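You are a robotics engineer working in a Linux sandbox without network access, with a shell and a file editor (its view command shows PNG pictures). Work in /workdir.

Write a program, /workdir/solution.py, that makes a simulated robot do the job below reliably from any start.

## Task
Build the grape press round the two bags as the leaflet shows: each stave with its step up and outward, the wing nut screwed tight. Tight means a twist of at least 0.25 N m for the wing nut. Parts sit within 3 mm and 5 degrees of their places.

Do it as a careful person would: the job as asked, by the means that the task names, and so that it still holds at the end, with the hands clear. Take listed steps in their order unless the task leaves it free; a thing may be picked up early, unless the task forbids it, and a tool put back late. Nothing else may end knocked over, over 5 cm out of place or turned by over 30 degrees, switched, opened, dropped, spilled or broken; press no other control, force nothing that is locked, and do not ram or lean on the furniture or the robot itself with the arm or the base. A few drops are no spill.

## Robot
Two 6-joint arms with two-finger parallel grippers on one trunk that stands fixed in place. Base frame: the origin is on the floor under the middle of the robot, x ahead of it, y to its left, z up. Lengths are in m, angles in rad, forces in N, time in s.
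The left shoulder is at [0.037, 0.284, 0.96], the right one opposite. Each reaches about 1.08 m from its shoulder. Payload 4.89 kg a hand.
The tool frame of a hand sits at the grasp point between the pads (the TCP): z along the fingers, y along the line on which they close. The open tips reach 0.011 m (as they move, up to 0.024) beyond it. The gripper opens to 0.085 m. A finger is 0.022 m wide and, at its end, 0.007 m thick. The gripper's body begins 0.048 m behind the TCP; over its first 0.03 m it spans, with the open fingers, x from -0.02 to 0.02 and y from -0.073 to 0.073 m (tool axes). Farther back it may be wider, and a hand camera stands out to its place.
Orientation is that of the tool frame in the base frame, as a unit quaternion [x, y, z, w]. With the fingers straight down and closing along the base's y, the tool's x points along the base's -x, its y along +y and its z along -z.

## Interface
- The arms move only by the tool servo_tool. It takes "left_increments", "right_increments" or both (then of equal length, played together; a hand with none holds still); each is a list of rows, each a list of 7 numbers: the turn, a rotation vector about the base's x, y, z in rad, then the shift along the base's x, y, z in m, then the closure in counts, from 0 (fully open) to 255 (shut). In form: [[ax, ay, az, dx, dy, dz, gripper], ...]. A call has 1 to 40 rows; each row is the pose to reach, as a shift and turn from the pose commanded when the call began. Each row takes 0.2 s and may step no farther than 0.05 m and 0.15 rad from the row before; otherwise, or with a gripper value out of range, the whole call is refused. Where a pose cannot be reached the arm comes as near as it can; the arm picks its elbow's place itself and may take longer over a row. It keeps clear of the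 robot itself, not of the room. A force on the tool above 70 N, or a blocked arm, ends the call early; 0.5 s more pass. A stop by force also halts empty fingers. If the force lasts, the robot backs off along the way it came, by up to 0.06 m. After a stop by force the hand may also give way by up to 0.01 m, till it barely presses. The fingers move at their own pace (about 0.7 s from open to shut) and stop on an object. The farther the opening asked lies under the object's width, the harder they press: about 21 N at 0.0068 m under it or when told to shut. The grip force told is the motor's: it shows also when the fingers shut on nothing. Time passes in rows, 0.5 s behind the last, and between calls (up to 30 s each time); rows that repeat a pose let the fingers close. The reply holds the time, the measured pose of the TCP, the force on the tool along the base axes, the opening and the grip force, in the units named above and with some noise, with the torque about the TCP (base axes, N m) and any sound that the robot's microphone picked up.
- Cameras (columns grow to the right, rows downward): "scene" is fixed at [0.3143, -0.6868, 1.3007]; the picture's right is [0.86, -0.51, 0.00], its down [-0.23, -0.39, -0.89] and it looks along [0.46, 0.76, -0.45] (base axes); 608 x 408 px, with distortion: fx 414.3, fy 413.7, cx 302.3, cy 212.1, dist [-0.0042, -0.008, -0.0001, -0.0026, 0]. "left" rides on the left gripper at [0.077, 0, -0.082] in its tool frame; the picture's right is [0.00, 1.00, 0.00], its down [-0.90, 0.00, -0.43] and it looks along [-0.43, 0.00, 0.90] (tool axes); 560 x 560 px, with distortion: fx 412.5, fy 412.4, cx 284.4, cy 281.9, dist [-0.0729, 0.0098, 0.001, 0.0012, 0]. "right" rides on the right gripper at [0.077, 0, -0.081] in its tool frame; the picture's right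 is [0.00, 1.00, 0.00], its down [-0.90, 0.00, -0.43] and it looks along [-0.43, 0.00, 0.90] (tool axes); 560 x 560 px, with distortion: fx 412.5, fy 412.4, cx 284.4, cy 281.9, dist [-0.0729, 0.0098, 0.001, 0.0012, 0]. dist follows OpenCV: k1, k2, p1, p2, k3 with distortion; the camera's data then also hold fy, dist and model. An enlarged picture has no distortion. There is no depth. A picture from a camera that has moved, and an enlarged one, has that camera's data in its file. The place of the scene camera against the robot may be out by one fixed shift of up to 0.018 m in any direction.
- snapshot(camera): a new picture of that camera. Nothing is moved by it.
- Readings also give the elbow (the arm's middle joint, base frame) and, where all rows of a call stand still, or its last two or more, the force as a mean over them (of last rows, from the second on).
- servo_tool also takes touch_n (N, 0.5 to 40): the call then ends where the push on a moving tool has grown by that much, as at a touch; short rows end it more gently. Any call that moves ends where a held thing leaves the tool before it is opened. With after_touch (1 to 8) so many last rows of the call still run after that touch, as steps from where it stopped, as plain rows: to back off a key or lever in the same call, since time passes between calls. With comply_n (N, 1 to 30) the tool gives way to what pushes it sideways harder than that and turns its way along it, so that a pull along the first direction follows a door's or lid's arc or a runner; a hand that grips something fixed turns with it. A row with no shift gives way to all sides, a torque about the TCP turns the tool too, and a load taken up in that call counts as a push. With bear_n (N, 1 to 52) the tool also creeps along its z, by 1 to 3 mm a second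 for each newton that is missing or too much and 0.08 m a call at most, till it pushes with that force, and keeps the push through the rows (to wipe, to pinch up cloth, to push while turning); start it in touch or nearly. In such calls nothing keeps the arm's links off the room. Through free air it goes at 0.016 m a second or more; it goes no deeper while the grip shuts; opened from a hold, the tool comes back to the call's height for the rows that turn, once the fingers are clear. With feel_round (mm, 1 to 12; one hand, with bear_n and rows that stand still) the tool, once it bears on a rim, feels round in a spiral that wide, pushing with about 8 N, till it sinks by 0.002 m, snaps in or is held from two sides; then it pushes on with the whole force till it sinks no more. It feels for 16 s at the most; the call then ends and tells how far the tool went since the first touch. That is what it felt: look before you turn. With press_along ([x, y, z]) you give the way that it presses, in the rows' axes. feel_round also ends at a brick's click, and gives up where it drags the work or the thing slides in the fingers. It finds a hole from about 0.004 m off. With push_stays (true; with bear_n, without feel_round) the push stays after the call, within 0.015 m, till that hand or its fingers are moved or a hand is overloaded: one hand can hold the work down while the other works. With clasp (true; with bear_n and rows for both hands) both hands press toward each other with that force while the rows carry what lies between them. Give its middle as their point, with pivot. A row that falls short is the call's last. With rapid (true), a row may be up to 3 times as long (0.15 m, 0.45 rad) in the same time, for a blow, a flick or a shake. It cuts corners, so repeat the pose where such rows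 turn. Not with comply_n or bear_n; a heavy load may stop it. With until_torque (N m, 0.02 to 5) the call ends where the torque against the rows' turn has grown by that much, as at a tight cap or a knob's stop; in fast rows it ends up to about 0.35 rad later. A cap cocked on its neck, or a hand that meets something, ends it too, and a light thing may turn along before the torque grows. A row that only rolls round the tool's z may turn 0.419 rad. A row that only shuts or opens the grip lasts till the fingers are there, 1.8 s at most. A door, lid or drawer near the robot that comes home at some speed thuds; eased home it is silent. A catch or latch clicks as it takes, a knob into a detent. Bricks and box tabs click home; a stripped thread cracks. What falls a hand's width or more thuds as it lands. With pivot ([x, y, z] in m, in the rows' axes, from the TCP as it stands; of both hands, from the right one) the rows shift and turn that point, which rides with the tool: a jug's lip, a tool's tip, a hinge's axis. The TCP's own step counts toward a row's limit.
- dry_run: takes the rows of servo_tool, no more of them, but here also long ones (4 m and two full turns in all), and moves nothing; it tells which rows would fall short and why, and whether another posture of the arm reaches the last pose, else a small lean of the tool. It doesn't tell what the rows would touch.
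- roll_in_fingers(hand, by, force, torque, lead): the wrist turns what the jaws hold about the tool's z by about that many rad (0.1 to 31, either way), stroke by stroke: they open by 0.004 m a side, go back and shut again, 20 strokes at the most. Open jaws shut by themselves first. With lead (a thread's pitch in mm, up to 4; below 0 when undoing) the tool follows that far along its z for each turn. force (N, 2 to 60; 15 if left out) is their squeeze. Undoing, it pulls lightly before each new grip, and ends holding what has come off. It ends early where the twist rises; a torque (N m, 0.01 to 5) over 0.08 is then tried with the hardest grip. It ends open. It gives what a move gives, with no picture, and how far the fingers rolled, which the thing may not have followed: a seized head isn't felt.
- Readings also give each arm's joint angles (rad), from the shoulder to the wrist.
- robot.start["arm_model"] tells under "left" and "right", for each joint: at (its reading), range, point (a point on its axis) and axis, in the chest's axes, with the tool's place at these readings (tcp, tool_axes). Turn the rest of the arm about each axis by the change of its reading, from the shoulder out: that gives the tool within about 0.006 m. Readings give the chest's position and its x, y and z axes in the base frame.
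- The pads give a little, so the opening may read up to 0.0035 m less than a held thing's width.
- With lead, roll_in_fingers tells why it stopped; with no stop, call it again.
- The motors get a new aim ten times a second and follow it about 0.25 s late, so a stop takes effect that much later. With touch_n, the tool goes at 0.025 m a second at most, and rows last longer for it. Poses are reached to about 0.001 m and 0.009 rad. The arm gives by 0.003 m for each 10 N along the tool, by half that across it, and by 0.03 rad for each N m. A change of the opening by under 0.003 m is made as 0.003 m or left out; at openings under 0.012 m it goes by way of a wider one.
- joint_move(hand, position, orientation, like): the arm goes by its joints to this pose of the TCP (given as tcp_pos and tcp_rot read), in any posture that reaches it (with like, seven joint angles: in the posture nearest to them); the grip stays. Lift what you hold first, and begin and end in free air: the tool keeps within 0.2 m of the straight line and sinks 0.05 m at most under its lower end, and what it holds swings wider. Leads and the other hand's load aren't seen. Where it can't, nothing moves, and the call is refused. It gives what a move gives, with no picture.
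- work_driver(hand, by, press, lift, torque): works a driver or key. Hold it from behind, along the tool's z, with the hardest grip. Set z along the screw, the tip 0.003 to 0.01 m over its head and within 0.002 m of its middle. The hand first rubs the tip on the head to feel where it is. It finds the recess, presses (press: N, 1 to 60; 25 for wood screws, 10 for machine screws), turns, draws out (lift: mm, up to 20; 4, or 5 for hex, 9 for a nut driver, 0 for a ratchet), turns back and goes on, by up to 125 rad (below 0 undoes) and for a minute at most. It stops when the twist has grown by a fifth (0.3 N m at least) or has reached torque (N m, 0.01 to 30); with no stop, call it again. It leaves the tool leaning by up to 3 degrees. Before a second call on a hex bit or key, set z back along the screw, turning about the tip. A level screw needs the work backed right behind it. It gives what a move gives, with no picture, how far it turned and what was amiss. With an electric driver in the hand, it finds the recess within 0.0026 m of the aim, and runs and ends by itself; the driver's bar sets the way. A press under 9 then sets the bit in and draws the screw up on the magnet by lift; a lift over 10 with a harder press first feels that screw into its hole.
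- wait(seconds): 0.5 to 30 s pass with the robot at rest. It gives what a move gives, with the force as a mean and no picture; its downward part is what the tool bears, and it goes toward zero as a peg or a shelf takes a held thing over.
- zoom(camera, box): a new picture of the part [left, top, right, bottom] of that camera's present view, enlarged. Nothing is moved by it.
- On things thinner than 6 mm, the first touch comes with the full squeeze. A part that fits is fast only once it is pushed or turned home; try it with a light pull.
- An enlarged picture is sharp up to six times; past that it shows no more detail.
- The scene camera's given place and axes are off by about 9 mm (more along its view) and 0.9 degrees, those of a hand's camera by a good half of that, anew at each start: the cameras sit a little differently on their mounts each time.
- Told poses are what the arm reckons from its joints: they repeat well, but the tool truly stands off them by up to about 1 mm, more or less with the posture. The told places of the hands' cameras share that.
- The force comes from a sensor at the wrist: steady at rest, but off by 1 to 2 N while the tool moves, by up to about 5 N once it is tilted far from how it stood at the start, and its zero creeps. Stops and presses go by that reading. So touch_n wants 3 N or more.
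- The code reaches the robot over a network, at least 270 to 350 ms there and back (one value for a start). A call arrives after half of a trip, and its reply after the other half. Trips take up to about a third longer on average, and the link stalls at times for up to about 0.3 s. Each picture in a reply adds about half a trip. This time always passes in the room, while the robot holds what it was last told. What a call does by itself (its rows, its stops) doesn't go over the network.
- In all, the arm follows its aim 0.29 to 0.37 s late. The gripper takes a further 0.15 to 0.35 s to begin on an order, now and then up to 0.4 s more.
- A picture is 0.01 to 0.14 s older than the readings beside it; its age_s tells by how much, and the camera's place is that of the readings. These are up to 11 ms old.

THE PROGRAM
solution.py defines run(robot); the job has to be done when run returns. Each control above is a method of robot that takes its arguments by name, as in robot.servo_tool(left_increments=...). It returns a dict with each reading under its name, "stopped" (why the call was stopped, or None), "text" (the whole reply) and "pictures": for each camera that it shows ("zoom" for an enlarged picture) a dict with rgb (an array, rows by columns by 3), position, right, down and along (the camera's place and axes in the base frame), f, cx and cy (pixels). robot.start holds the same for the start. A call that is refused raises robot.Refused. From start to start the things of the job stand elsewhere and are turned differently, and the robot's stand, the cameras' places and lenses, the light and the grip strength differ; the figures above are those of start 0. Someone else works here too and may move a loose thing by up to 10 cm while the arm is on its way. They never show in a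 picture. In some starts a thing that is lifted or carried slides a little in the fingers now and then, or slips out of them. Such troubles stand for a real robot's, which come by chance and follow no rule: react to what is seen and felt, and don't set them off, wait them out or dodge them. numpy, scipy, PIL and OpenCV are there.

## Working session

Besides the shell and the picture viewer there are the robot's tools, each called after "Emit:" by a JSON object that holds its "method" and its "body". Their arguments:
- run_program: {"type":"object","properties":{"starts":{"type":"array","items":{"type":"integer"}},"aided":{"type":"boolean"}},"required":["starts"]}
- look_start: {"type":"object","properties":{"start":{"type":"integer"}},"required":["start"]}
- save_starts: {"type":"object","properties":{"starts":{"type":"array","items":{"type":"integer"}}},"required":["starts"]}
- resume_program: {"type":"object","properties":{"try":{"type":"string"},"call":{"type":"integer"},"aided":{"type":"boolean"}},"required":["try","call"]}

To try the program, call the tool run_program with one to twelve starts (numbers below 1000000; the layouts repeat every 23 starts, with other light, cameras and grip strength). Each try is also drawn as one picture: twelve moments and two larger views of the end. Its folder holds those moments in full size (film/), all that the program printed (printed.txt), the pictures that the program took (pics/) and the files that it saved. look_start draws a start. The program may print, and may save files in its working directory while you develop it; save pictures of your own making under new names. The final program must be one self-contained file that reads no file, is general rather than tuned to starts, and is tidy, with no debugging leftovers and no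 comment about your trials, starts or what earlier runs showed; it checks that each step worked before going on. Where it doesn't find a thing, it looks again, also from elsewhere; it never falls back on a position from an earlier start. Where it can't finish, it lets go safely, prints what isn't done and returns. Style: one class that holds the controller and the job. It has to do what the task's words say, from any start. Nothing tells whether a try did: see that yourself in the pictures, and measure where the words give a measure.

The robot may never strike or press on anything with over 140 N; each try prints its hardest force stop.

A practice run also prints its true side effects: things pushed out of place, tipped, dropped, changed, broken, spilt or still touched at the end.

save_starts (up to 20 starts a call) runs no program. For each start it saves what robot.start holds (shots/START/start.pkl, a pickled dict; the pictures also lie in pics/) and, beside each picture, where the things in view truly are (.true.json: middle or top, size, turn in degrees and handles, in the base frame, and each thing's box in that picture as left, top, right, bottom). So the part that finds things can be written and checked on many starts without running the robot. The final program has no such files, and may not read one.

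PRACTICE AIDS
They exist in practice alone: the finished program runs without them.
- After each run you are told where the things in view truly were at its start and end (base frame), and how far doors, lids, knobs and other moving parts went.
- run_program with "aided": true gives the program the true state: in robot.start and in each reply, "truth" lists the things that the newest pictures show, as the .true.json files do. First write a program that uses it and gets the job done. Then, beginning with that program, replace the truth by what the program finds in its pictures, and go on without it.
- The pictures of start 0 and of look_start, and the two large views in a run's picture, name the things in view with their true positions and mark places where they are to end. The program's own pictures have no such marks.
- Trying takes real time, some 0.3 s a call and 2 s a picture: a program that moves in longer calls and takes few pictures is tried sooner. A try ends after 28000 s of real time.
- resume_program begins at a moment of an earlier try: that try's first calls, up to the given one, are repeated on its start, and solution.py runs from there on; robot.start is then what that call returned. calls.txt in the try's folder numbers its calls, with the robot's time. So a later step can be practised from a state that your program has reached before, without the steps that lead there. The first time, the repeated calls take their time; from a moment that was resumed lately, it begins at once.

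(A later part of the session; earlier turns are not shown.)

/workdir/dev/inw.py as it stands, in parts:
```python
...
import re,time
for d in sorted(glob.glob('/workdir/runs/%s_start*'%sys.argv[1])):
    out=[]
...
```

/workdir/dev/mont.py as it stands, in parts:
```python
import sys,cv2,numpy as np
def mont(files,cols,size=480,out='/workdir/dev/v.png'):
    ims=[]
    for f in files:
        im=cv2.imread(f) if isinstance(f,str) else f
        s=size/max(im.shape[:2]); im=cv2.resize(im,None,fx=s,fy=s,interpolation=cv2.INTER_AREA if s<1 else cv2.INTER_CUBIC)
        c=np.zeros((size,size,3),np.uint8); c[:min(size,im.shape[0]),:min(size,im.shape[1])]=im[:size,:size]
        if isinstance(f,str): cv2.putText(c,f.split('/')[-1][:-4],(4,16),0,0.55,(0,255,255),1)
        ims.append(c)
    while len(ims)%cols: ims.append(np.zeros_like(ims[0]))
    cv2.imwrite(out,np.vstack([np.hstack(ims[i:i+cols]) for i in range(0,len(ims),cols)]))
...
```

Emit:
{"method": "run_program", "body": {"starts": [115,116,117,118,119,120,121,122,123,132,133,134]}}

```text
start 115: the program ran to its end; ended at 888 s after 343 calls; force stops 0; side effects: none; picture: runs/021_start115/film.png
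truly, at the start (base frame, m): grape bag middle [0.88, -0.099, 0.774], turned 60.0 degrees; grape bag middle [0.928, 0.025, 0.774], turned -91.0 degrees; basket stave middle [0.777, 0.506, 0.8], turned 177.0 degrees; basket stave middle [0.775, 0.47, 0.8], turned 177.0 degrees; basket stave middle [0.774, 0.434, 0.8], turned 177.0 degrees; basket stave middle [0.772, 0.398, 0.8], turned 177.0 degrees; basket stave middle [0.77, 0.362, 0.8], turned 177.0 degrees; basket stave middle [0.769, 0.326, 0.8], turned 177.0 degrees; basket stave middle [0.771, -0.022, 0.8], turned -2.0 degrees; basket stave middle [0.77, -0.058, 0.8], turned -2.0 degrees; basket stave middle [0.768, -0.094, 0.8], turned -2.0 degrees; basket stave middle [0.767, -0.13, 0.8], turned -2.0 degrees; basket stave middle [0.766, -0.166, 0.8], turned -2.0 degrees; basket stave middle [0.764, -0.202, 0.8], turned -2.0 degrees; iron hoop middle [0.907, 0.526, 0.748], turned -83.0 degrees; half round board middle [0.672, -0.031, 0.754], turned -138.0 degrees
truly, at the end (base frame, m): grape bag middle [0.759, 0.15, 0.808], turned 89.0 degrees; grape bag middle [0.82, 0.15, 0.808], turned -90.0 degrees; basket stave middle [0.737, 0.18, 0.828], turned -121.0 degrees; basket stave middle [0.759, 0.202, 0.828], turned -150.0 degrees; basket stave middle [0.79, 0.211, 0.828], turned -180.0 degrees; basket stave middle [0.82, 0.202, 0.828], turned 151.0 degrees; basket stave middle [0.843, 0.18, 0.828], turned 120.0 degrees; basket stave middle [0.851, 0.15, 0.828], turned 90.0 degrees; basket stave middle [0.79, 0.089, 0.828], turned 0.0 degrees; basket stave middle [0.82, 0.097, 0.828], turned 30.0 degrees; basket stave middle [0.843, 0.119, 0.828], turned 60.0 degrees; basket stave middle [0.729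, 0.15, 0.828], turned -90.0 degrees; basket stave middle [0.737, 0.12, 0.828], turned -60.0 degrees; basket stave middle [0.759, 0.097, 0.828], turned -30.0 degrees; iron hoop middle [0.79, 0.148, 0.867], turned 90.0 degrees; half round board middle [0.82, 0.15, 0.856], turned -90.0 degrees
The press is built and the wing nut is tight.

start 116: the program ran to its end; ended at 872 s after 342 calls; force stops 0; side effects: none; picture: runs/021_start116/film.png
truly, at the start (base frame, m): grape bag middle [0.83, -0.075, 0.774], turned 2.0 degrees; grape bag middle [0.89, -0.345, 0.774], turned 63.0 degrees; basket stave middle [0.76, 0.404, 0.8], turned -179.0 degrees; basket stave middle [0.76, 0.368, 0.8], turned -179.0 degrees; basket stave middle [0.761, 0.332, 0.8], turned -179.0 degrees; basket stave middle [0.762, 0.296, 0.8], turned -179.0 degrees; basket stave middle [0.762, 0.26, 0.8], turned -179.0 degrees; basket stave middle [0.763, 0.224, 0.8], turned -179.0 degrees; basket stave middle [0.775, -0.135, 0.8], turned 0.0 degrees; basket stave middle [0.775, -0.171, 0.8], turned 0.0 degrees; basket stave middle [0.775, -0.207, 0.8], turned 0.0 degrees; basket stave middle [0.775, -0.243, 0.8], turned 0.0 degrees; basket stave middle [0.775, -0.279, 0.8], turned 0.0 degrees; basket stave middle [0.775, -0.315, 0.8], turned 0.0 degrees; iron hoop middle [1.014, 0.386, 0.748], turned -84.0 degrees; half round board middle [0.691, -0.166, 0.754], turned -122.0 degrees
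truly, at the end (base frame, m): grape bag middle [0.821, 0.05, 0.808], turned -91.0 degrees; grape bag middle [0.759, 0.049, 0.808], turned 90.0 degrees; basket stave middle [0.737, 0.08, 0.828], turned -120.0 degrees; basket stave middle [0.76, 0.103, 0.828], turned -150.0 degrees; basket stave middle [0.79, 0.111, 0.828], turned 180.0 degrees; basket stave middle [0.821, 0.103, 0.828], turned 150.0 degrees; basket stave middle [0.843, 0.081, 0.828], turned 120.0 degrees; basket stave middle [0.851, 0.05, 0.828], turned 90.0 degrees; basket stave middle [0.79, -0.011, 0.828], turned 0.0 degrees; basket stave middle [0.82, -0.003, 0.828], turned 30.0 degrees; basket stave middle [0.843, 0.019, 0.828], turned 60.0 degrees; basket stave middle [0.729, 0.05, 0.828], turned -90.0 degrees; basket stave middle [0.737, 0.02, 0.828], turned -60.0 degrees; basket stave middle [0.759, -0.003, 0.828], turned -30.0 degrees; iron hoop middle [0.79, 0.051, 0.867], turned -90.0 degrees; half round board middle [0.82, 0.05, 0.856], turned -90.0 degrees
The press is built and the wing nut is tight.

start 117: the program ran to its end; ended at 1363 s after 519 calls; force stops 0; side effects: none; picture: runs/021_start117/film.png
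truly, at the start (base frame, m): grape bag middle [0.957, 0.042, 0.774], turned 51.0 degrees; grape bag middle [0.868, -0.363, 0.774], turned -26.0 degrees; basket stave middle [0.775, 0.415, 0.8], turned 180.0 degrees; basket stave middle [0.775, 0.379, 0.8], turned 180.0 degrees; basket stave middle [0.775, 0.343, 0.8], turned 180.0 degrees; basket stave middle [0.775, 0.307, 0.8], turned 180.0 degrees; basket stave middle [0.775, 0.271, 0.8], turned 180.0 degrees; basket stave middle [0.775, 0.235, 0.8], turned 180.0 degrees; basket stave middle [0.791, -0.089, 0.8], turned 0.0 degrees; basket stave middle [0.791, -0.125, 0.8], turned 0.0 degrees; basket stave middle [0.791, -0.161, 0.8], turned 0.0 degrees; basket stave middle [0.79, -0.197, 0.8], turned 0.0 degrees; basket stave middle [0.79, -0.233, 0.8], turned 0.0 degrees; basket stave middle [0.79, -0.269, 0.8], turned 0.0 degrees; iron hoop middle [0.93, 0.44, 0.748], turned -51.0 degrees; half round board middle [0.954, -0.172, 0.754], turned 63.0 degrees
truly, at the end (base frame, m): grape bag middle [0.76, 0.049, 0.808], turned 89.0 degrees; grape bag middle [0.82, 0.05, 0.808], turned -90.0 degrees; basket stave middle [0.737, 0.08, 0.828], turned -120.0 degrees; basket stave middle [0.76, 0.102, 0.828], turned -150.0 degrees; basket stave middle [0.79, 0.111, 0.828], turned -180.0 degrees; basket stave middle [0.82, 0.103, 0.828], turned 150.0 degrees; basket stave middle [0.843, 0.08, 0.828], turned 120.0 degrees; basket stave middle [0.851, 0.05, 0.828], turned 90.0 degrees; basket stave middle [0.79, -0.011, 0.828], turned 0.0 degrees; basket stave middle [0.82, -0.003, 0.828], turned 30.0 degrees; basket stave middle [0.843, 0.019, 0.828], turned 59.0 degrees; basket stave middle [0.729, 0.05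, 0.828], turned -90.0 degrees; basket stave middle [0.737, 0.019, 0.828], turned -60.0 degrees; basket stave middle [0.759, -0.003, 0.828], turned -30.0 degrees; iron hoop middle [0.79, 0.051, 0.867], turned -90.0 degrees; half round board middle [0.759, 0.05, 0.856], turned 90.0 degrees
The press is built and the wing nut is tight.

start 118: the program ran to its end; ended at 1016 s after 389 calls; force stops 0; side effects: none; picture: runs/021_start118/film.png
truly, at the start (base frame, m): grape bag middle [0.832, -0.049, 0.774], turned -159.0 degrees; grape bag middle [1.015, -0.245, 0.774], turned 34.0 degrees; basket stave middle [0.802, 0.46, 0.8], turned 170.0 degrees; basket stave middle [0.796, 0.425, 0.8], turned 170.0 degrees; basket stave middle [0.79, 0.389, 0.8], turned 170.0 degrees; basket stave middle [0.783, 0.354, 0.8], turned 170.0 degrees; basket stave middle [0.777, 0.318, 0.8], turned 170.0 degrees; basket stave middle [0.771, 0.283, 0.8], turned 170.0 degrees; basket stave middle [0.711, -0.035, 0.8], turned 8.0 degrees; basket stave middle [0.717, -0.07, 0.8], turned 8.0 degrees; basket stave middle [0.722, -0.106, 0.8], turned 8.0 degrees; basket stave middle [0.727, -0.142, 0.8], turned 8.0 degrees; basket stave middle [0.732, -0.177, 0.8], turned 8.0 degrees; basket stave middle [0.737, -0.213, 0.8], turned 8.0 degrees; iron hoop middle [0.965, 0.492, 0.748], turned -175.0 degrees; half round board middle [0.669, 0.062, 0.754], turned 173.0 degrees
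truly, at the end (base frame, m): grape bag middle [0.82, 0.149, 0.808], turned -89.0 degrees; grape bag middle [0.76, 0.149, 0.808], turned 90.0 degrees; basket stave middle [0.76, 0.202, 0.828], turned -150.0 degrees; basket stave middle [0.79, 0.211, 0.828], turned -180.0 degrees; basket stave middle [0.82, 0.202, 0.828], turned 150.0 degrees; basket stave middle [0.843, 0.181, 0.828], turned 120.0 degrees; basket stave middle [0.851, 0.15, 0.828], turned 90.0 degrees; basket stave middle [0.82, 0.097, 0.828], turned 30.0 degrees; basket stave middle [0.79, 0.089, 0.828], turned 0.0 degrees; basket stave middle [0.843, 0.119, 0.828], turned 60.0 degrees; basket stave middle [0.737, 0.18, 0.828], turned -120.0 degrees; basket stave middle [0.729, 0.15, 0.828], turned -90.0 degrees; basket stave middle [0.737, 0.119, 0.828], turned -60.0 degrees; basket stave middle [0.759, 0.097, 0.828], turned -30.0 degrees; iron hoop middle [0.791, 0.15, 0.867], turned 90.0 degrees; half round board middle [0.821, 0.15, 0.856], turned -90.0 degrees
The press is built and the wing nut is tight.

start 119: the program ran to its end; ended at 889 s after 340 calls; force stops 0; side effects: none; picture: runs/021_start119/film.png
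truly, at the start (base frame, m): grape bag middle [0.893, -0.19, 0.774], turned 150.0 degrees; grape bag middle [0.827, -0.329, 0.774], turned 52.0 degrees; basket stave middle [0.835, 0.494, 0.8], turned 154.0 degrees; basket stave middle [0.819, 0.462, 0.8], turned 154.0 degrees; basket stave middle [0.803, 0.43, 0.8], turned 154.0 degrees; basket stave middle [0.787, 0.397, 0.8], turned 154.0 degrees; basket stave middle [0.771, 0.365, 0.8], turned 154.0 degrees; basket stave middle [0.755, 0.333, 0.8], turned 154.0 degrees; basket stave middle [0.709, -0.074, 0.8], turned 10.0 degrees; basket stave middle [0.715, -0.109, 0.8], turned 10.0 degrees; basket stave middle [0.721, -0.145, 0.8], turned 10.0 degrees; basket stave middle [0.727, -0.18, 0.8], turned 10.0 degrees; basket stave middle [0.733, -0.216, 0.8], turned 10.0 degrees; basket stave middle [0.739, -0.251, 0.8], turned 10.0 degrees; iron hoop middle [1.064, 0.399, 0.748], turned 158.0 degrees; half round board middle [0.884, -0.002, 0.754], turned -88.0 degrees
truly, at the end (base frame, m): grape bag middle [0.821, 0.098, 0.808], turned -90.0 degrees; grape bag middle [0.759, 0.099, 0.808], turned 90.0 degrees; basket stave middle [0.737, 0.13, 0.828], turned -120.0 degrees; basket stave middle [0.76, 0.153, 0.828], turned -150.0 degrees; basket stave middle [0.79, 0.16, 0.828], turned 180.0 degrees; basket stave middle [0.821, 0.152, 0.828], turned 150.0 degrees; basket stave middle [0.843, 0.13, 0.828], turned 120.0 degrees; basket stave middle [0.851, 0.1, 0.828], turned 90.0 degrees; basket stave middle [0.79, 0.039, 0.828], turned 0.0 degrees; basket stave middle [0.843, 0.069, 0.828], turned 60.0 degrees; basket stave middle [0.729, 0.1, 0.828], turned -90.0 degrees; basket stave middle [0.82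, 0.047, 0.828], turned 30.0 degrees; basket stave middle [0.737, 0.07, 0.828], turned -60.0 degrees; basket stave middle [0.759, 0.047, 0.828], turned -30.0 degrees; iron hoop middle [0.789, 0.1, 0.867], turned 90.0 degrees; half round board middle [0.82, 0.099, 0.856], turned -90.0 degrees
The press is built and the wing nut is tight.

start 120: the program ran to its end; ended at 881 s after 337 calls; force stops 0; side effects: none; picture: runs/021_start120/film.png
truly, at the start (base frame, m): grape bag middle [0.976, -0.142, 0.774], turned -121.0 degrees; grape bag middle [0.968, 0.032, 0.774], turned -78.0 degrees; basket stave middle [0.727, 0.463, 0.8], turned 162.0 degrees; basket stave middle [0.716, 0.429, 0.8], turned 162.0 degrees; basket stave middle [0.705, 0.395, 0.8], turned 162.0 degrees; basket stave middle [0.694, 0.36, 0.8], turned 162.0 degrees; basket stave middle [0.683, 0.326, 0.8], turned 162.0 degrees; basket stave middle [0.672, 0.292, 0.8], turned 162.0 degrees; basket stave middle [0.784, 0.001, 0.8], turned -3.0 degrees; basket stave middle [0.782, -0.035, 0.8], turned -3.0 degrees; basket stave middle [0.781, -0.071, 0.8], turned -3.0 degrees; basket stave middle [0.779, -0.107, 0.8], turned -3.0 degrees; basket stave middle [0.777, -0.143, 0.8], turned -3.0 degrees; basket stave middle [0.776, -0.179, 0.8], turned -3.0 degrees; iron hoop middle [0.848, 0.427, 0.748], turned 89.0 degrees; half round board middle [0.666, 0.085, 0.754], turned 92.0 degrees
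truly, at the end (base frame, m): grape bag middle [0.82, 0.15, 0.808], turned -89.0 degrees; grape bag middle [0.76, 0.15, 0.808], turned 89.0 degrees; basket stave middle [0.737, 0.18, 0.828], turned -120.0 degrees; basket stave middle [0.759, 0.202, 0.828], turned -151.0 degrees; basket stave middle [0.79, 0.211, 0.828], turned 179.0 degrees; basket stave middle [0.82, 0.202, 0.828], turned 150.0 degrees; basket stave middle [0.843, 0.18, 0.828], turned 120.0 degrees; basket stave middle [0.851, 0.15, 0.828], turned 90.0 degrees; basket stave middle [0.79, 0.089, 0.828], turned 0.0 degrees; basket stave middle [0.82, 0.097, 0.828], turned 30.0 degrees; basket stave middle [0.843, 0.119, 0.828], turned 60.0 degrees; basket stave middle [0.729, 0.15, 0.828], turned -90.0 degrees; basket stave middle [0.737, 0.119, 0.828], turned -60.0 degrees; basket stave middle [0.759, 0.097, 0.828], turned -30.0 degrees; iron hoop middle [0.789, 0.149, 0.867], turned -90.0 degrees; half round board middle [0.82, 0.15, 0.856], turned -90.0 degrees
The press is built and the wing nut is tight.

start 121: the program ran to its end; ended at 1271 s after 469 calls; force stops 0; side effects: none; picture: runs/021_start121/film.png
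truly, at the start (base frame, m): grape bag middle [0.934, -0.123, 0.774], turned 114.0 degrees; grape bag middle [0.657, -0.099, 0.774], turned -92.0 degrees; basket stave middle [0.74, 0.302, 0.8], turned -171.0 degrees; basket stave middle [0.745, 0.266, 0.8], turned -171.0 degrees; basket stave middle [0.751, 0.231, 0.8], turned -171.0 degrees; basket stave middle [0.756, 0.195, 0.8], turned -171.0 degrees; basket stave middle [0.761, 0.16, 0.8], turned -171.0 degrees; basket stave middle [0.767, 0.124, 0.8], turned -171.0 degrees; basket stave middle [0.795, -0.265, 0.8], turned 20.0 degrees; basket stave middle [0.808, -0.299, 0.8], turned 20.0 degrees; basket stave middle [0.82, -0.333, 0.8], turned 20.0 degrees; basket stave middle [0.833, -0.367, 0.8], turned 20.0 degrees; basket stave middle [0.845, -0.4, 0.8], turned 20.0 degrees; basket stave middle [0.857, -0.434, 0.8], turned 20.0 degrees; iron hoop middle [0.94, 0.104, 0.748], turned 87.0 degrees; half round board middle [0.953, -0.276, 0.754], turned -138.0 degrees
truly, at the end (base frame, m): grape bag middle [0.76, -0.052, 0.808], turned 91.0 degrees; grape bag middle [0.821, -0.05, 0.808], turned -90.0 degrees; basket stave middle [0.729, -0.05, 0.828], turned -90.0 degrees; basket stave middle [0.737, -0.02, 0.828], turned -120.0 degrees; basket stave middle [0.759, 0.003, 0.828], turned -150.0 degrees; basket stave middle [0.79, 0.011, 0.828], turned 180.0 degrees; basket stave middle [0.82, 0.003, 0.828], turned 150.0 degrees; basket stave middle [0.843, -0.02, 0.828], turned 120.0 degrees; basket stave middle [0.79, -0.111, 0.828], turned 0.0 degrees; basket stave middle [0.82, -0.103, 0.828], turned 30.0 degrees; basket stave middle [0.843, -0.081, 0.828], turned 60.0 degrees; basket stave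 middle [0.851, -0.05, 0.828], turned 90.0 degrees; basket stave middle [0.737, -0.081, 0.828], turned -60.0 degrees; basket stave middle [0.759, -0.103, 0.828], turned -30.0 degrees; iron hoop middle [0.791, -0.05, 0.867], turned 91.0 degrees; half round board middle [0.82, -0.05, 0.856], turned -90.0 degrees
The press is built and the wing nut is tight.

start 122: the program ran to its end; ended at 890 s after 346 calls; force stops 0; side effects: none; picture: runs/021_start122/film.png
truly, at the start (base frame, m): grape bag middle [0.928, -0.387, 0.774], turned -52.0 degrees; grape bag middle [0.958, -0.194, 0.774], turned 45.0 degrees; basket stave middle [0.727, 0.452, 0.8], turned -162.0 degrees; basket stave middle [0.738, 0.418, 0.8], turned -162.0 degrees; basket stave middle [0.749, 0.383, 0.8], turned -162.0 degrees; basket stave middle [0.759, 0.349, 0.8], turned -162.0 degrees; basket stave middle [0.77, 0.315, 0.8], turned -162.0 degrees; basket stave middle [0.781, 0.28, 0.8], turned -162.0 degrees; basket stave middle [0.814, -0.175, 0.8], turned -11.0 degrees; basket stave middle [0.807, -0.21, 0.8], turned -11.0 degrees; basket stave middle [0.8, -0.245, 0.8], turned -11.0 degrees; basket stave middle [0.793, -0.281, 0.8], turned -11.0 degrees; basket stave middle [0.786, -0.316, 0.8], turned -11.0 degrees; basket stave middle [0.779, -0.351, 0.8], turned -11.0 degrees; iron hoop middle [1.026, 0.274, 0.748], turned 34.0 degrees; half round board middle [0.684, -0.053, 0.754], turned 115.0 degrees
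truly, at the end (base frame, m): grape bag middle [0.82, 0.05, 0.808], turned -89.0 degrees; grape bag middle [0.76, 0.05, 0.808], turned 89.0 degrees; basket stave middle [0.737, 0.08, 0.828], turned -120.0 degrees; basket stave middle [0.759, 0.103, 0.828], turned -150.0 degrees; basket stave middle [0.79, 0.111, 0.828], turned 180.0 degrees; basket stave middle [0.82, 0.103, 0.828], turned 150.0 degrees; basket stave middle [0.843, 0.081, 0.828], turned 120.0 degrees; basket stave middle [0.851, 0.05, 0.828], turned 90.0 degrees; basket stave middle [0.79, -0.011, 0.828], turned 0.0 degrees; basket stave middle [0.82, -0.003, 0.828], turned 31.0 degrees; basket stave middle [0.843, 0.02, 0.828], turned 61.0 degrees; basket stave middle [0.729, 0.05, 0.828], turned -89.0 degrees; basket stave middle [0.737, 0.02, 0.828], turned -60.0 degrees; basket stave middle [0.759, -0.003, 0.828], turned -30.0 degrees; iron hoop middle [0.79, 0.05, 0.867], turned -89.0 degrees; half round board middle [0.821, 0.05, 0.856], turned -90.0 degrees
The press is built and the wing nut is tight.

start 123: the program ran to its end; ended at 989 s after 396 calls; force stops 0; side effects: none; picture: runs/021_start123/film.png
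truly, at the start (base frame, m): grape bag middle [1.001, -0.062, 0.774], turned 88.0 degrees; grape bag middle [0.993, -0.38, 0.774], turned 49.0 degrees; basket stave middle [0.782, 0.365, 0.8], turned 180.0 degrees; basket stave middle [0.781, 0.329, 0.8], turned 180.0 degrees; basket stave middle [0.781, 0.293, 0.8], turned 180.0 degrees; basket stave middle [0.781, 0.257, 0.8], turned 180.0 degrees; basket stave middle [0.781, 0.221, 0.8], turned 180.0 degrees; basket stave middle [0.78, 0.185, 0.8], turned 180.0 degrees; basket stave middle [0.832, -0.093, 0.8], turned 5.0 degrees; basket stave middle [0.835, -0.129, 0.8], turned 5.0 degrees; basket stave middle [0.838, -0.165, 0.8], turned 5.0 degrees; basket stave middle [0.841, -0.201, 0.8], turned 5.0 degrees; basket stave middle [0.844, -0.237, 0.8], turned 5.0 degrees; basket stave middle [0.847, -0.273, 0.8], turned 5.0 degrees; iron hoop middle [0.945, 0.371, 0.748], turned 101.0 degrees; half round board middle [0.728, -0.147, 0.754], turned -136.0 degrees
truly, at the end (base frame, m): grape bag middle [0.759, 0.049, 0.808], turned 89.0 degrees; grape bag middle [0.82, 0.05, 0.808], turned -90.0 degrees; basket stave middle [0.737, 0.08, 0.828], turned -120.0 degrees; basket stave middle [0.76, 0.103, 0.828], turned -150.0 degrees; basket stave middle [0.79, 0.111, 0.828], turned -180.0 degrees; basket stave middle [0.82, 0.103, 0.828], turned 150.0 degrees; basket stave middle [0.843, 0.08, 0.828], turned 120.0 degrees; basket stave middle [0.851, 0.05, 0.828], turned 90.0 degrees; basket stave middle [0.79, -0.011, 0.828], turned 0.0 degrees; basket stave middle [0.82, -0.003, 0.828], turned 29.0 degrees; basket stave middle [0.842, 0.019, 0.828], turned 60.0 degrees; basket stave middle [0.729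, 0.05, 0.828], turned -90.0 degrees; basket stave middle [0.738, 0.019, 0.828], turned -60.0 degrees; basket stave middle [0.76, -0.003, 0.828], turned -30.0 degrees; iron hoop middle [0.791, 0.051, 0.867], turned 90.0 degrees; half round board middle [0.759, 0.05, 0.856], turned 90.0 degrees
The press is built and the wing nut is tight.

start 132: the program ran to its end; ended at 890 s after 340 calls; force stops 0; side effects: none; picture: runs/021_start132/film.png
truly, at the start (base frame, m): grape bag middle [0.904, -0.096, 0.774], turned 165.0 degrees; grape bag middle [0.757, -0.438, 0.774], turned 163.0 degrees; basket stave middle [0.736, 0.442, 0.8], turned 174.0 degrees; basket stave middle [0.733, 0.406, 0.8], turned 174.0 degrees; basket stave middle [0.729, 0.37, 0.8], turned 174.0 degrees; basket stave middle [0.726, 0.334, 0.8], turned 174.0 degrees; basket stave middle [0.722, 0.298, 0.8], turned 174.0 degrees; basket stave middle [0.719, 0.262, 0.8], turned 174.0 degrees; basket stave middle [0.794, -0.12, 0.8], turned 3.0 degrees; basket stave middle [0.796, -0.156, 0.8], turned 3.0 degrees; basket stave middle [0.798, -0.192, 0.8], turned 3.0 degrees; basket stave middle [0.799, -0.228, 0.8], turned 3.0 degrees; basket stave middle [0.801, -0.264, 0.8], turned 3.0 degrees; basket stave middle [0.803, -0.3, 0.8], turned 3.0 degrees; iron hoop middle [0.92, 0.448, 0.748], turned 120.0 degrees; half round board middle [0.705, -0.159, 0.754], turned 85.0 degrees
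truly, at the end (base frame, m): grape bag middle [0.82, 0.05, 0.808], turned -89.0 degrees; grape bag middle [0.76, 0.05, 0.808], turned 90.0 degrees; basket stave middle [0.737, 0.081, 0.828], turned -120.0 degrees; basket stave middle [0.759, 0.103, 0.828], turned -150.0 degrees; basket stave middle [0.79, 0.111, 0.828], turned -180.0 degrees; basket stave middle [0.82, 0.103, 0.828], turned 150.0 degrees; basket stave middle [0.843, 0.08, 0.828], turned 120.0 degrees; basket stave middle [0.85, 0.05, 0.828], turned 90.0 degrees; basket stave middle [0.79, -0.011, 0.828], turned 0.0 degrees; basket stave middle [0.82, -0.003, 0.828], turned 30.0 degrees; basket stave middle [0.843, 0.019, 0.828], turned 60.0 degrees; basket stave middle [0.729, 0.05, 0.828], turned -90.0 degrees; basket stave middle [0.737, 0.019, 0.828], turned -60.0 degrees; basket stave middle [0.759, -0.003, 0.828], turned -30.0 degrees; iron hoop middle [0.79, 0.051, 0.867], turned 90.0 degrees; half round board middle [0.759, 0.05, 0.856], turned 90.0 degrees
The press is built and the wing nut is tight.

start 133: the program ran to its end; ended at 925 s after 353 calls; force stops 0; side effects: none; picture: runs/021_start133/film.png
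truly, at the start (base frame, m): grape bag middle [0.959, 0.098, 0.774], turned 147.0 degrees; grape bag middle [0.82, -0.377, 0.774], turned -179.0 degrees; basket stave middle [0.729, 0.431, 0.8], turned -163.0 degrees; basket stave middle [0.739, 0.397, 0.8], turned -163.0 degrees; basket stave middle [0.749, 0.363, 0.8], turned -163.0 degrees; basket stave middle [0.76, 0.328, 0.8], turned -163.0 degrees; basket stave middle [0.77, 0.294, 0.8], turned -163.0 degrees; basket stave middle [0.781, 0.259, 0.8], turned -163.0 degrees; basket stave middle [0.822, -0.126, 0.8], turned 17.0 degrees; basket stave middle [0.832, -0.161, 0.8], turned 17.0 degrees; basket stave middle [0.843, -0.196, 0.8], turned 17.0 degrees; basket stave middle [0.853, -0.23, 0.8], turned 17.0 degrees; basket stave middle [0.863, -0.265, 0.8], turned 17.0 degrees; basket stave middle [0.873, -0.299, 0.8], turned 17.0 degrees; iron hoop middle [0.95, 0.363, 0.748], turned -18.0 degrees; half round board middle [0.962, -0.026, 0.754], turned 75.0 degrees
truly, at the end (base frame, m): grape bag middle [0.76, 0.05, 0.808], turned 90.0 degrees; grape bag middle [0.82, 0.049, 0.808], turned -90.0 degrees; basket stave middle [0.738, 0.08, 0.828], turned -120.0 degrees; basket stave middle [0.759, 0.103, 0.828], turned -150.0 degrees; basket stave middle [0.79, 0.111, 0.828], turned 180.0 degrees; basket stave middle [0.82, 0.103, 0.828], turned 150.0 degrees; basket stave middle [0.843, 0.08, 0.828], turned 120.0 degrees; basket stave middle [0.851, 0.05, 0.828], turned 90.0 degrees; basket stave middle [0.79, -0.011, 0.828], turned 0.0 degrees; basket stave middle [0.821, -0.003, 0.828], turned 30.0 degrees; basket stave middle [0.843, 0.019, 0.828], turned 60.0 degrees; basket stave middle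 [0.729, 0.05, 0.828], turned -90.0 degrees; basket stave middle [0.737, 0.02, 0.828], turned -60.0 degrees; basket stave middle [0.759, -0.003, 0.828], turned -30.0 degrees; iron hoop middle [0.79, 0.051, 0.867], turned -90.0 degrees; half round board middle [0.76, 0.05, 0.856], turned 90.0 degrees
The press is built and the wing nut is tight.

start 134: the program ran to its end; ended at 936 s after 357 calls; force stops 0; side effects: none; picture: runs/021_start134/film.png
truly, at the start (base frame, m): grape bag middle [1.013, -0.277, 0.774], turned 95.0 degrees; grape bag middle [0.903, -0.06, 0.774], turned 140.0 degrees; basket stave middle [0.774, 0.377, 0.8], turned -179.0 degrees; basket stave middle [0.775, 0.341, 0.8], turned -179.0 degrees; basket stave middle [0.776, 0.305, 0.8], turned -179.0 degrees; basket stave middle [0.776, 0.269, 0.8], turned -179.0 degrees; basket stave middle [0.777, 0.233, 0.8], turned -179.0 degrees; basket stave middle [0.778, 0.197, 0.8], turned -179.0 degrees; basket stave middle [0.861, -0.17, 0.8], turned -31.0 degrees; basket stave middle [0.843, -0.201, 0.8], turned -31.0 degrees; basket stave middle [0.825, -0.232, 0.8], turned -31.0 degrees; basket stave middle [0.806, -0.263, 0.8], turned -31.0 degrees; basket stave middle [0.788, -0.294, 0.8], turned -31.0 degrees; basket stave middle [0.77, -0.325, 0.8], turned -31.0 degrees; iron hoop middle [1.015, 0.415, 0.748], turned 0.0 degrees; half round board middle [0.667, -0.059, 0.754], turned 80.0 degrees
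truly, at the end (base frame, m): grape bag middle [0.76, 0.05, 0.808], turned 90.0 degrees; grape bag middle [0.82, 0.049, 0.808], turned -90.0 degrees; basket stave middle [0.737, 0.08, 0.828], turned -120.0 degrees; basket stave middle [0.759, 0.103, 0.828], turned -150.0 degrees; basket stave middle [0.79, 0.111, 0.828], turned 180.0 degrees; basket stave middle [0.82, 0.103, 0.828], turned 150.0 degrees; basket stave middle [0.843, 0.08, 0.828], turned 120.0 degrees; basket stave middle [0.851, 0.05, 0.828], turned 90.0 degrees; basket stave middle [0.79, -0.011, 0.828], turned 0.0 degrees; basket stave middle [0.82, -0.003, 0.828], turned 29.0 degrees; basket stave middle [0.843, 0.019, 0.828], turned 59.0 degrees; basket stave middle [0.729, 0.05, 0.828], turned -90.0 degrees; basket stave middle [0.737, 0.019, 0.828], turned -60.0 degrees; basket stave middle [0.759, -0.003, 0.828], turned -30.0 degrees; iron hoop middle [0.79, 0.051, 0.867], turned -91.0 degrees; half round board middle [0.821, 0.05, 0.856], turned -91.0 degrees
The press is built and the wing nut is tight.
```

```bash
cd /workdir; ls runs/021_start115 | grep -v pkl; ls runs/021_start115/film; grep -h "^TIGHT" runs/021_start*/log.txt | sed -e 's/np.float64//g' | cut -c1-160; for d in runs/021_start*; do echo "== $d"; grep -E "^NOTE|took False|^FOUND" $d/log.txt | cut -c1-130 | sed -e "s/{.*}//" | tr '\n' '|' | sed -e 's/ \+/ /g' | cut -c1-900; echo; done
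```

```text
calls.txt
film
film.png
log.txt
pics
printed.txt
solution.py
00_0s.png
01_51s.png
02_79s.png
03_119s.png
04_153s.png
05_222s.png
06_284s.png
07_398s.png
08_501s.png
09_696s.png
10_817s.png
11_888s.png
TIGHT True [0.21, 0.21, 0.07, 0.07, 0.11, 0.44]
TIGHT True [0.11, 0.11, 0.07, 0.07, 0.26, 0.39]
TIGHT True [0.26, 0.33, 0.19, 0.34, 0.34, 0.45]
TIGHT True [0.03, 0.03, 0.07, 0.17, 0.35, 0.39]
TIGHT True [0.0, 0.0, 0.1, 0.13, 0.24, 0.39]
TIGHT True [0.02, 0.03, 0.16, 0.33, 0.31, 0.39]
TIGHT True [0.19, 0.09, 0.09, 0.06, 0.26, 0.39]
TIGHT True [0.13, 0.3, 0.3, 0.3, 0.3, 0.44]
TIGHT True [0.06, 0.06, 0.17, 0.32, 0.36, 0.39]
TIGHT True [0.2, 0.37, 0.37, 0.29, 0.29, 0.42]
TIGHT True [0.08, 0.17, 0.37, 0.25, 0.35, 0.43]
TIGHT True [0.21, 0.33, 0.31, 0.37, 0.37, 0.44]
== runs/021_start115
FOUND #22 kept 0000000| took False moved d[-2.6 4.4 0. ] r[ 0. -0. -8.8] support 0.22|FOUND #44 kept 22111112|

== runs/021_start116
FOUND #22 kept 0000000|

== runs/021_start117
FOUND #22 kept 0000000| took False moved d[ 0.2 0.2 -0. ] r[0. 0. 0.4] support 0.63|FOUND #84 kept 22121111|NOTE stray stave [87, 89, 91, 93, 95] 0.97 [ 791. -161. 59.] [ 1. 0. 100.]| took False moved d[-1.6 2.3 0. ] r[ 0. -0. -0.8] support 0.11|FOUND #118 kept 22121111|NOTE stray stave [121, 123, 125, 127, 129] 0.96 [706. -81. 5.] [100. -0. 0.]|FOUND #149 kept 22121111|NOTE stray stave [152, 154, 156, 158, 160] 0.93 [ 731. -386. 5.] [100. -0. 0.]| took False moved d[ 2.6 -0.7 -0. ] r[ 0. 0. -1.4] support 0.70|FOUND #185 kept 22121111|NOTE stray stave [188, 190, 192, 194, 196] 0.93 [690. -54. 13.] [ -0. 100. 0.]|NOTE stray stave [199, 201, 203, 205, 207] 0.96 [690. -54. 13.] [ -0. 100. 0.]|

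== runs/021_start118
FOUND #22 kept 0000000| took False moved d[-0.2 0.7 -0. ] r[-0. 0. 0.1] support 0.84|FOUND #73 kept 22121111|NOTE stray stave [76, 78, 80, 82, 84] 0.95 [727. 314. 21.] [-92. -9. -38.]|NOTE stray stave [87, 89, 91, 93, 95] 0.92 [727. 314. 22.] [-92. -9. -38.]|

== runs/021_start119
FOUND #22 kept 0000000|

== runs/021_start120
FOUND #22 kept 0000000|

== runs/021_start121
FOUND #22 kept 0000000|FOUND #50 kept 22111112| took False moved d[-0.3 -0.9 -0. ] r[ 0. 0. -0.2] support 0.74|FOUND #140 kept 22121111|NOTE stray stave [143, 145, 147, 149, 151] 0.98 [ 808. -297. 59.] [ 1. -0. 100.]|FOUND #238 kept 22121111|NOTE stray stave [241, 243, 245, 247, 249] 0.98 [780. 235. 35.] [ -3. -89. 46.]|

== runs/021_start122
FOUND #22 kept 0000000| took False moved d[-0.9 -5.5 0. ] r[ 0. -0. -0.] support 0.05|FOUND #241 kept 22021112|

== runs/021_start123
FOUND #22 kept 0000000|FOUND #64 kept 22111112| took False moved d[-0. 0.7 -0. ] r[-0. 0. -0.4] support 0.76|FOUND #140 kept 22121111|NOTE stray stave [143, 145, 147, 149, 151] 0.94 [781. 222. 59.] [ 0. -0. 100.]|

== runs/021_start132
FOUND #22 kept 0000000|

== runs/021_start133
FOUND #22 kept 0000000| took False moved d[-0.3 0. -0. ] r[0. 0. 0.1] support 0.94|FOUND #237 kept 21121112|

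== runs/021_start134
FOUND #22 kept 0000000| took False moved d[-0.3 3.1 0. ] r[-0. -0. -5.8] support 0.02|FOUND #56 kept 22111112|
```

View /workdir/runs/021_start117/film.png

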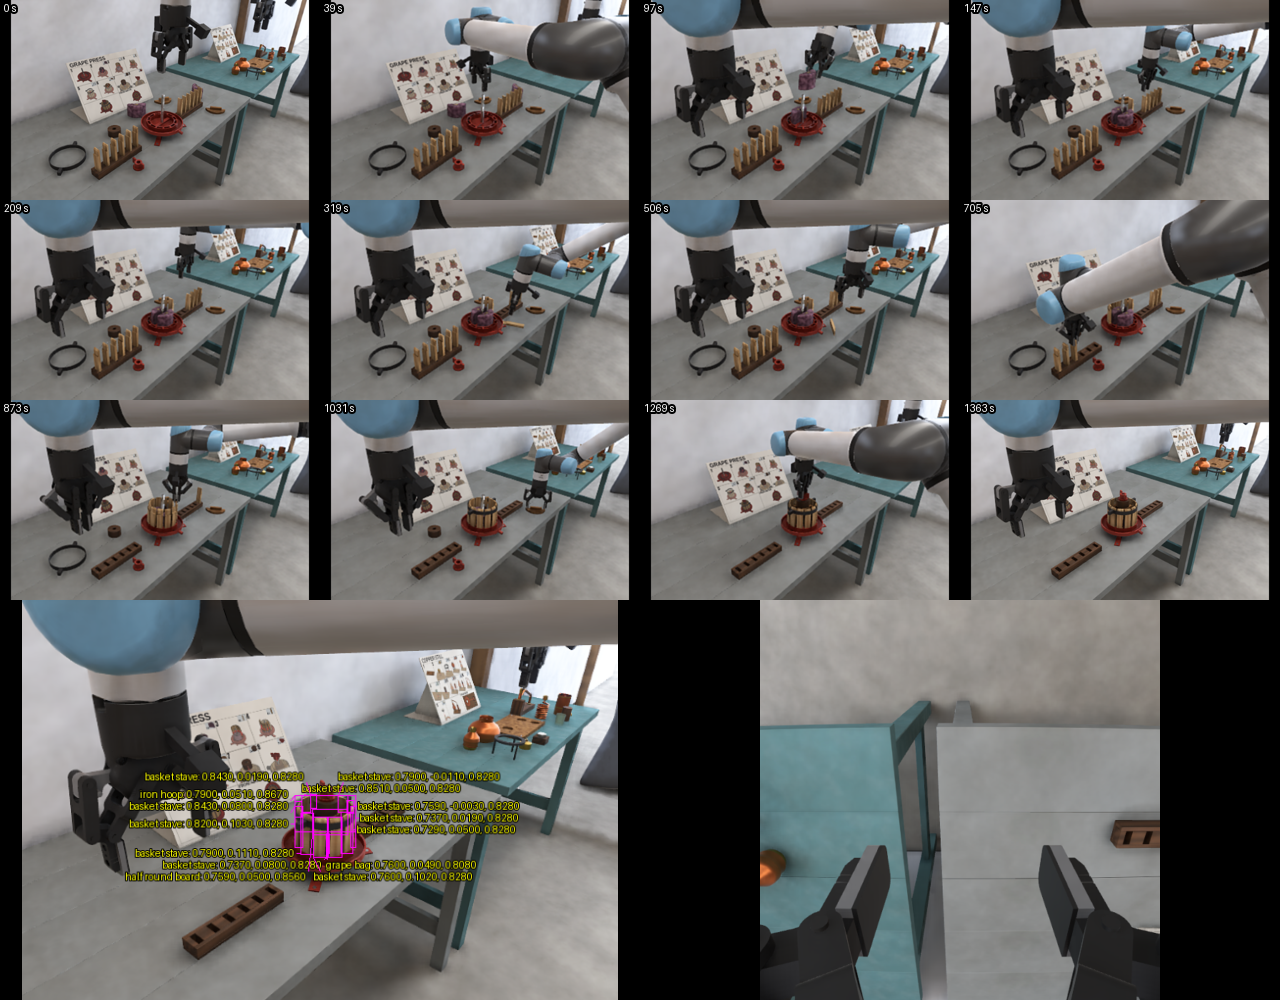

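```bash
cd /workdir/dev; cat > ends.py <<'E'
# ends.py RUN : the last hand-camera picture of each try of a run, side by side
import sys,glob,cv2,numpy as np,re
ims=[]
for d in sorted(glob.glob('/workdir/runs/%s_start*'%sys.argv[1]),key=lambda d:int(d.split('start')[1])):
    f=[p for p in sorted(glob.glob(d+'/pics/*.png')) if re.search('left|right',p)][-1]
    im=cv2.resize(cv2.imread(f)[40:520,40:520],(320,320),interpolation=cv2.INTER_AREA); cv2.putText(im,d.split('start')[1],(5,20),0,0.7,(255,255,255),2); ims.append(im)
while len(ims)%4: ims.append(ims[0]*0)
cv2.imwrite('/workdir/dev/v.png',np.vstack([np.hstack(ims[i:i+4]) for i in range(0,len(ims),4)]))
E
rm -f v.png; python3 ends.py 021; ls ../runs/021_start115/pics | tail -4; cd ..; for d in runs/021_start*; do echo -n "$d: "; grep -E "^  nut" $d/log.txt | tail -1 | cut -c1-90; done; for d in runs/021_start*; do grep -E "^TAKE|seated" $d/log.txt | tail -7 | grep seated | cut -c3-62 | tr '\n' '|' | sed -e 's/ \+/ /g'; echo; done
```

```text
374_left.json
374_left.png
393_scene.json
393_scene.png
runs/021_start115:   nut 0.25 d[ -0.2  -0.3 160.3] r[ -0.   -0.  102.9] roll 0.41
runs/021_start116:   nut 0.29 d[ -0.1  -0.2 160.3] r[-0.  -0.  97.2] roll 0.43
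runs/021_start117:   nut 0.27 d[  0.3   0.1 159.9] r[-0.  -0.  95.7] roll 0.40
runs/021_start118:   nut 0.30 d[ -0.2  -0.1 160.7] r[  0.   -0.  -71.2] roll 0.51
runs/021_start119:   nut 0.28 d[  0.1   0.5 159.7] r[-0.  -0.  99.7] roll 0.41
runs/021_start120:   nut 0.31 d[ -0.3  -0.1 159.6] r[ -0.   -0.  102.3] roll 0.40
runs/021_start121:   nut 0.37 d[ -0.5  -0.1 159.7] r[ -0.   -0.  131.7] roll 0.42
runs/021_start122:   nut 0.30 d[ -0.4   0.2 160.2] r[-0.  -0.  95.7] roll 0.40
runs/021_start123:   nut 0.30 d[ -0.6   0.3 159.8] r[-0.  -0.  96.1] roll 0.40
runs/021_start132:   nut 0.27 d[ -0.2   0.1 159.7] r[-0.   0.  95.5] roll 0.40
runs/021_start133:   nut 0.35 d[ -0.6  -0.1 160. ] r[  0.   -0.  -83.7] roll 0.41
runs/021_start134:   nut 0.35 d[ -0.5  -0.  160.6] r[  0.  -0. -83.] roll 0.42
seated 0.91 d[-0. 0.3 -1.2] r[0.2 0.1 0.3] True|seated 0.96 d[ 0.4 0.3 -1.7] r[ 0. 0.1 -0.1] True|seated 0.75 d[-0.2 0.3 -0.5] r[ 0. 0.1 -0. ] True|
seated 0.87 d[-1.1 0.4 -1.3] r[0.3 0.5 0.4] True|seated 0.94 d[-0.8 0.4 -1.5] r[ 0.2 -0.7 0.4] True|seated 0.77 d[-0.6 -0.4 -0.1] r[ 0. -0.1 0.9] True|
seated 0.84 d[-0.2 -0.8 -1.5] r[-0.1 0.2 -0.2] True|seated 0.96 d[-0.5 0.2 -1.2] r[0.3 0.2 0.1] True|seated 0.91 d[ 0.2 0.1 -0.3] r[0.2 0.1 0.8] True|
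seated 0.92 d[ 0.1 -0.2 -1.2] r[0. 0. 0.5] True|seated 0.96 d[-0.8 0.1 -1.4] r[-0.4 0.4 -0.3] True|seated 0.86 d[-0. -0. -0.3] r[-0. -0. 0.2] True|
seated 0.91 d[-0.4 0.8 -1.1] r[-0.5 0.6 0.2] True|seated 0.88 d[-0.6 0.4 -1.2] r[-0.2 2.4 0.5] True|seated 0.95 d[ 0.3 -0.5 -0.5] r[-0. 0.2 0.4] True|
seated 1.00 d[-0.5 0.2 -1.7] r[-0.1 0.5 0.1] True|seated 0.97 d[-0.8 0.2 -1.6] r[-0. 0.5 0.2] True|seated 0.84 d[ 0.4 -0.2 -0.6] r[0.1 0. 0.2] True|
seated 0.91 d[-0.4 -0.3 -1.6] r[-0. 0.2 0.1] True|seated 0.96 d[ 0.2 -0.2 -1.2] r[0.4 0.1 0.2] True|seated 0.87 d[-0.7 -0.1 -0.3] r[ 0.3 0.2 -0.7] True|
seated 0.98 d[ 0. 0.5 -1.4] r[-0. 0.6 0.3] True|seated 0.89 d[-0.8 -0.5 -1.4] r[0.2 2.4 0.1] True|seated 0.87 d[-0.4 0. -0.2] r[ 0.3 -0. -0.5] True|
seated 0.90 d[ 0.4 0. -1.5] r[-0. 0.3 -1. ] True|seated 0.98 d[-0.7 -0. -1.8] r[-0.1 0.7 -0.3] True|seated 0.84 d[-0.2 -0.2 -0.5] r[ 0.2 -0. -0.6] True|
seated 0.88 d[ 0.2 0.1 -1.3] r[0. 0.1 0.1] True|seated 0.96 d[-0.1 0. -1.9] r[ 0.1 1.6 -0.3] True|seated 0.83 d[ 0.3 -0.4 -0.7] r[-0.2 0.2 0.5] True|
seated 0.86 d[ 0.5 -0.2 -1.3] r[ 0. 0.2 -0.2] True|seated 0.98 d[-0.6 -1. -0.9] r[ 0.3 0.4 -0.1] True|seated 0.85 d[-0.4 -0. -0.4] r[ 0. -0.3 0.9] True|
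seated 0.94 d[-0.2 -0.1 -1.6] r[ 0.1 0.3 -0.3] True|seated 0.91 d[-0.6 0.2 -0.9] r[ 0.2 -1.6 -0.1] True|seated 0.85 d[-0.2 0.4 -0.4] r[0.1 0. 0.5] True|
```

View /workdir/dev/v.png

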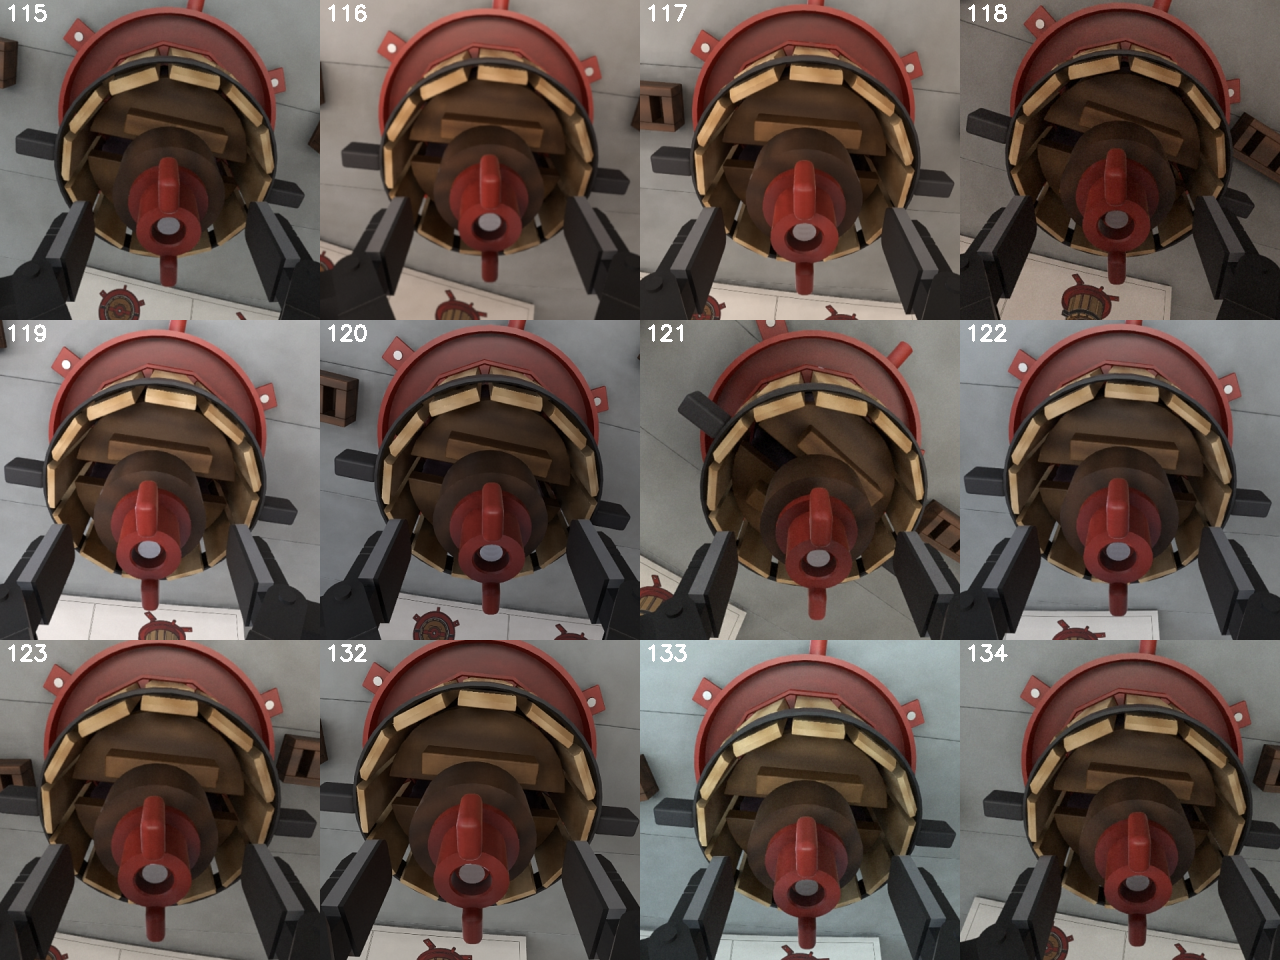

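```bash
cd /workdir; awk 'length>120{print FILENAME":"FNR": "length": "$0}' src/*.py; cat dev/ed.py; python3 -m pyflakes --version; python3 -m pycodestyle --version
```

```text
src/00_head.py:20: 122: MID_TABLE = 0.82                      # parts are raised here where they can be, so that one that falls stays on the table
src/20_arm.py:29: 122:         """The distance from shoulder to wrist and the last joint's roll that a tool pose takes, and the arm's heading."""
src/20_arm.py:64: 121:             leant = self.pose(foot, turn=angle * np.array([np.sin(heading), -np.cos(heading), 0])) @ self.pose(-foot) @ T
src/30_pictures.py:14: 121:         maps = cv2.initUndistortRectifyMap(K, np.array(picture.get("dist", [0] * 5), float), None, K, size, cv2.CV_32FC1)
src/30_pictures.py:95: 129:             clear &= np.where(slope < 0, crossing, 0).max(axis=1) >= np.where(slope < 0, 1, crossing).min(axis=1).clip(max=0.995)
src/40_finding.py:26: 126:                 cv2.fillConvexPoly(fine, np.round(cv2.convexHull(cells.astype(np.float32)) * 16).astype(np.int32), 1, shift=4)
src/40_finding.py:32: 123:         count, _, stats, _ = cv2.connectedComponentsWithStats(cv2.dilate((field > 0.35).astype(np.uint8), np.ones((5, 5))))
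src/45_strays.py:51: 125:         weights = sum(gain(view, image, cells) for view, image in zip(views, maps)).clip(0).ravel().astype(float) ** 3 + 1e-9
src/45_strays.py:87: 133:             score += max(0, T[:3, 2] @ sight / norm(sight)) * np.mean(seen * (self.sample(self.colours(view)["wood"], pixels) - 0.1))
src/45_strays.py:110: 124:             return [T @ middle @ self.pose(turn=(flip, 0, 0)) @ turn @ inv(middle) for flip in (0, np.pi) for turn in turns]
src/50_planning.py:65: 122:                         holds.append(Record(bite=inv(part.pose) @ frame, width=width, slant=abs(slant), approach=approach,
src/50_planning.py:68: 123:         return [hold for hold in holds if not any(self.near(part.pose @ hold.approach, T, 0.04, 0.5) for T in self.failed)]
src/50_planning.py:135: 127:                 if not (self.arm_clear(hand, part.pose @ hold.approach, near_part) and self.arm_clear(hand, goal, near_place)):
src/50_planning.py:158: 125:         """A plan that sets the part down, upright or in one of these ways, at a station where onward() has a plan for it."""
src/50_planning.py:179: 122:             if -T[2] @ grip[:, 2] > np.cos(STEEPEST - 0.02) and min(fingers @ T[2, :3]) > min(corners @ T[2, :3]) + 0.002:
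src/50_planning.py:248: 125:         shifts = [shift for shift in shifts if min(TABLE_EDGE + 0.08, middle[0]) < (middle + shift)[0] < max(middle[0], 0.95)
src/50_planning.py:249: 122:                   and all(self.room(shadow + share * shift, [wall]) > gap for wall, gap in gaps for share in (0.25, 0.5))]
src/50_planning.py:260: 127:                 if cost < best[0] and all(self.clearance(G, 0, walls) > 0.003 and self.arm_clear(hand, G, walls) for G in way):
src/60_handling.py:140: 126:         T, support = self.fit([view], "press", self.press[hand], (0.001, 0.001, 1e-5, 1e-5, 1e-5, 0.002), (4, 2, 1.5), others)
src/60_handling.py:144: 122:         """Brings the held part to its place and lowers it into its guides, or to its station. Tells whether it's down."""
src/60_handling.py:206: 134:         fits = [self.fit(views, part.kind, part.pose @ self.pose(yaw=yaw), (0.002, 0.002, 0.001, 0.02, 0.02, 0.05), (6, 4, 2), others)
def sub(f,a,b,n=1):
    f='/workdir/'+(f if '/' in f else 'src/'+f); s=open(f).read(); assert s.count(a)>=1,(f,a); open(f,'w').write(s.replace(a,b) if n==0 else s.replace(a,b,n))
def between(f,a,b,new):
    f='/workdir/'+(f if '/' in f else 'src/'+f); s=open(f).read(); i=s.index(a); j=s.index(b,i) if b else len(s); open(f,'w').write(s[:i]+new+s[j:])
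python3.13: No module named pyflakes
python3.13: No module named pycodestyle
```

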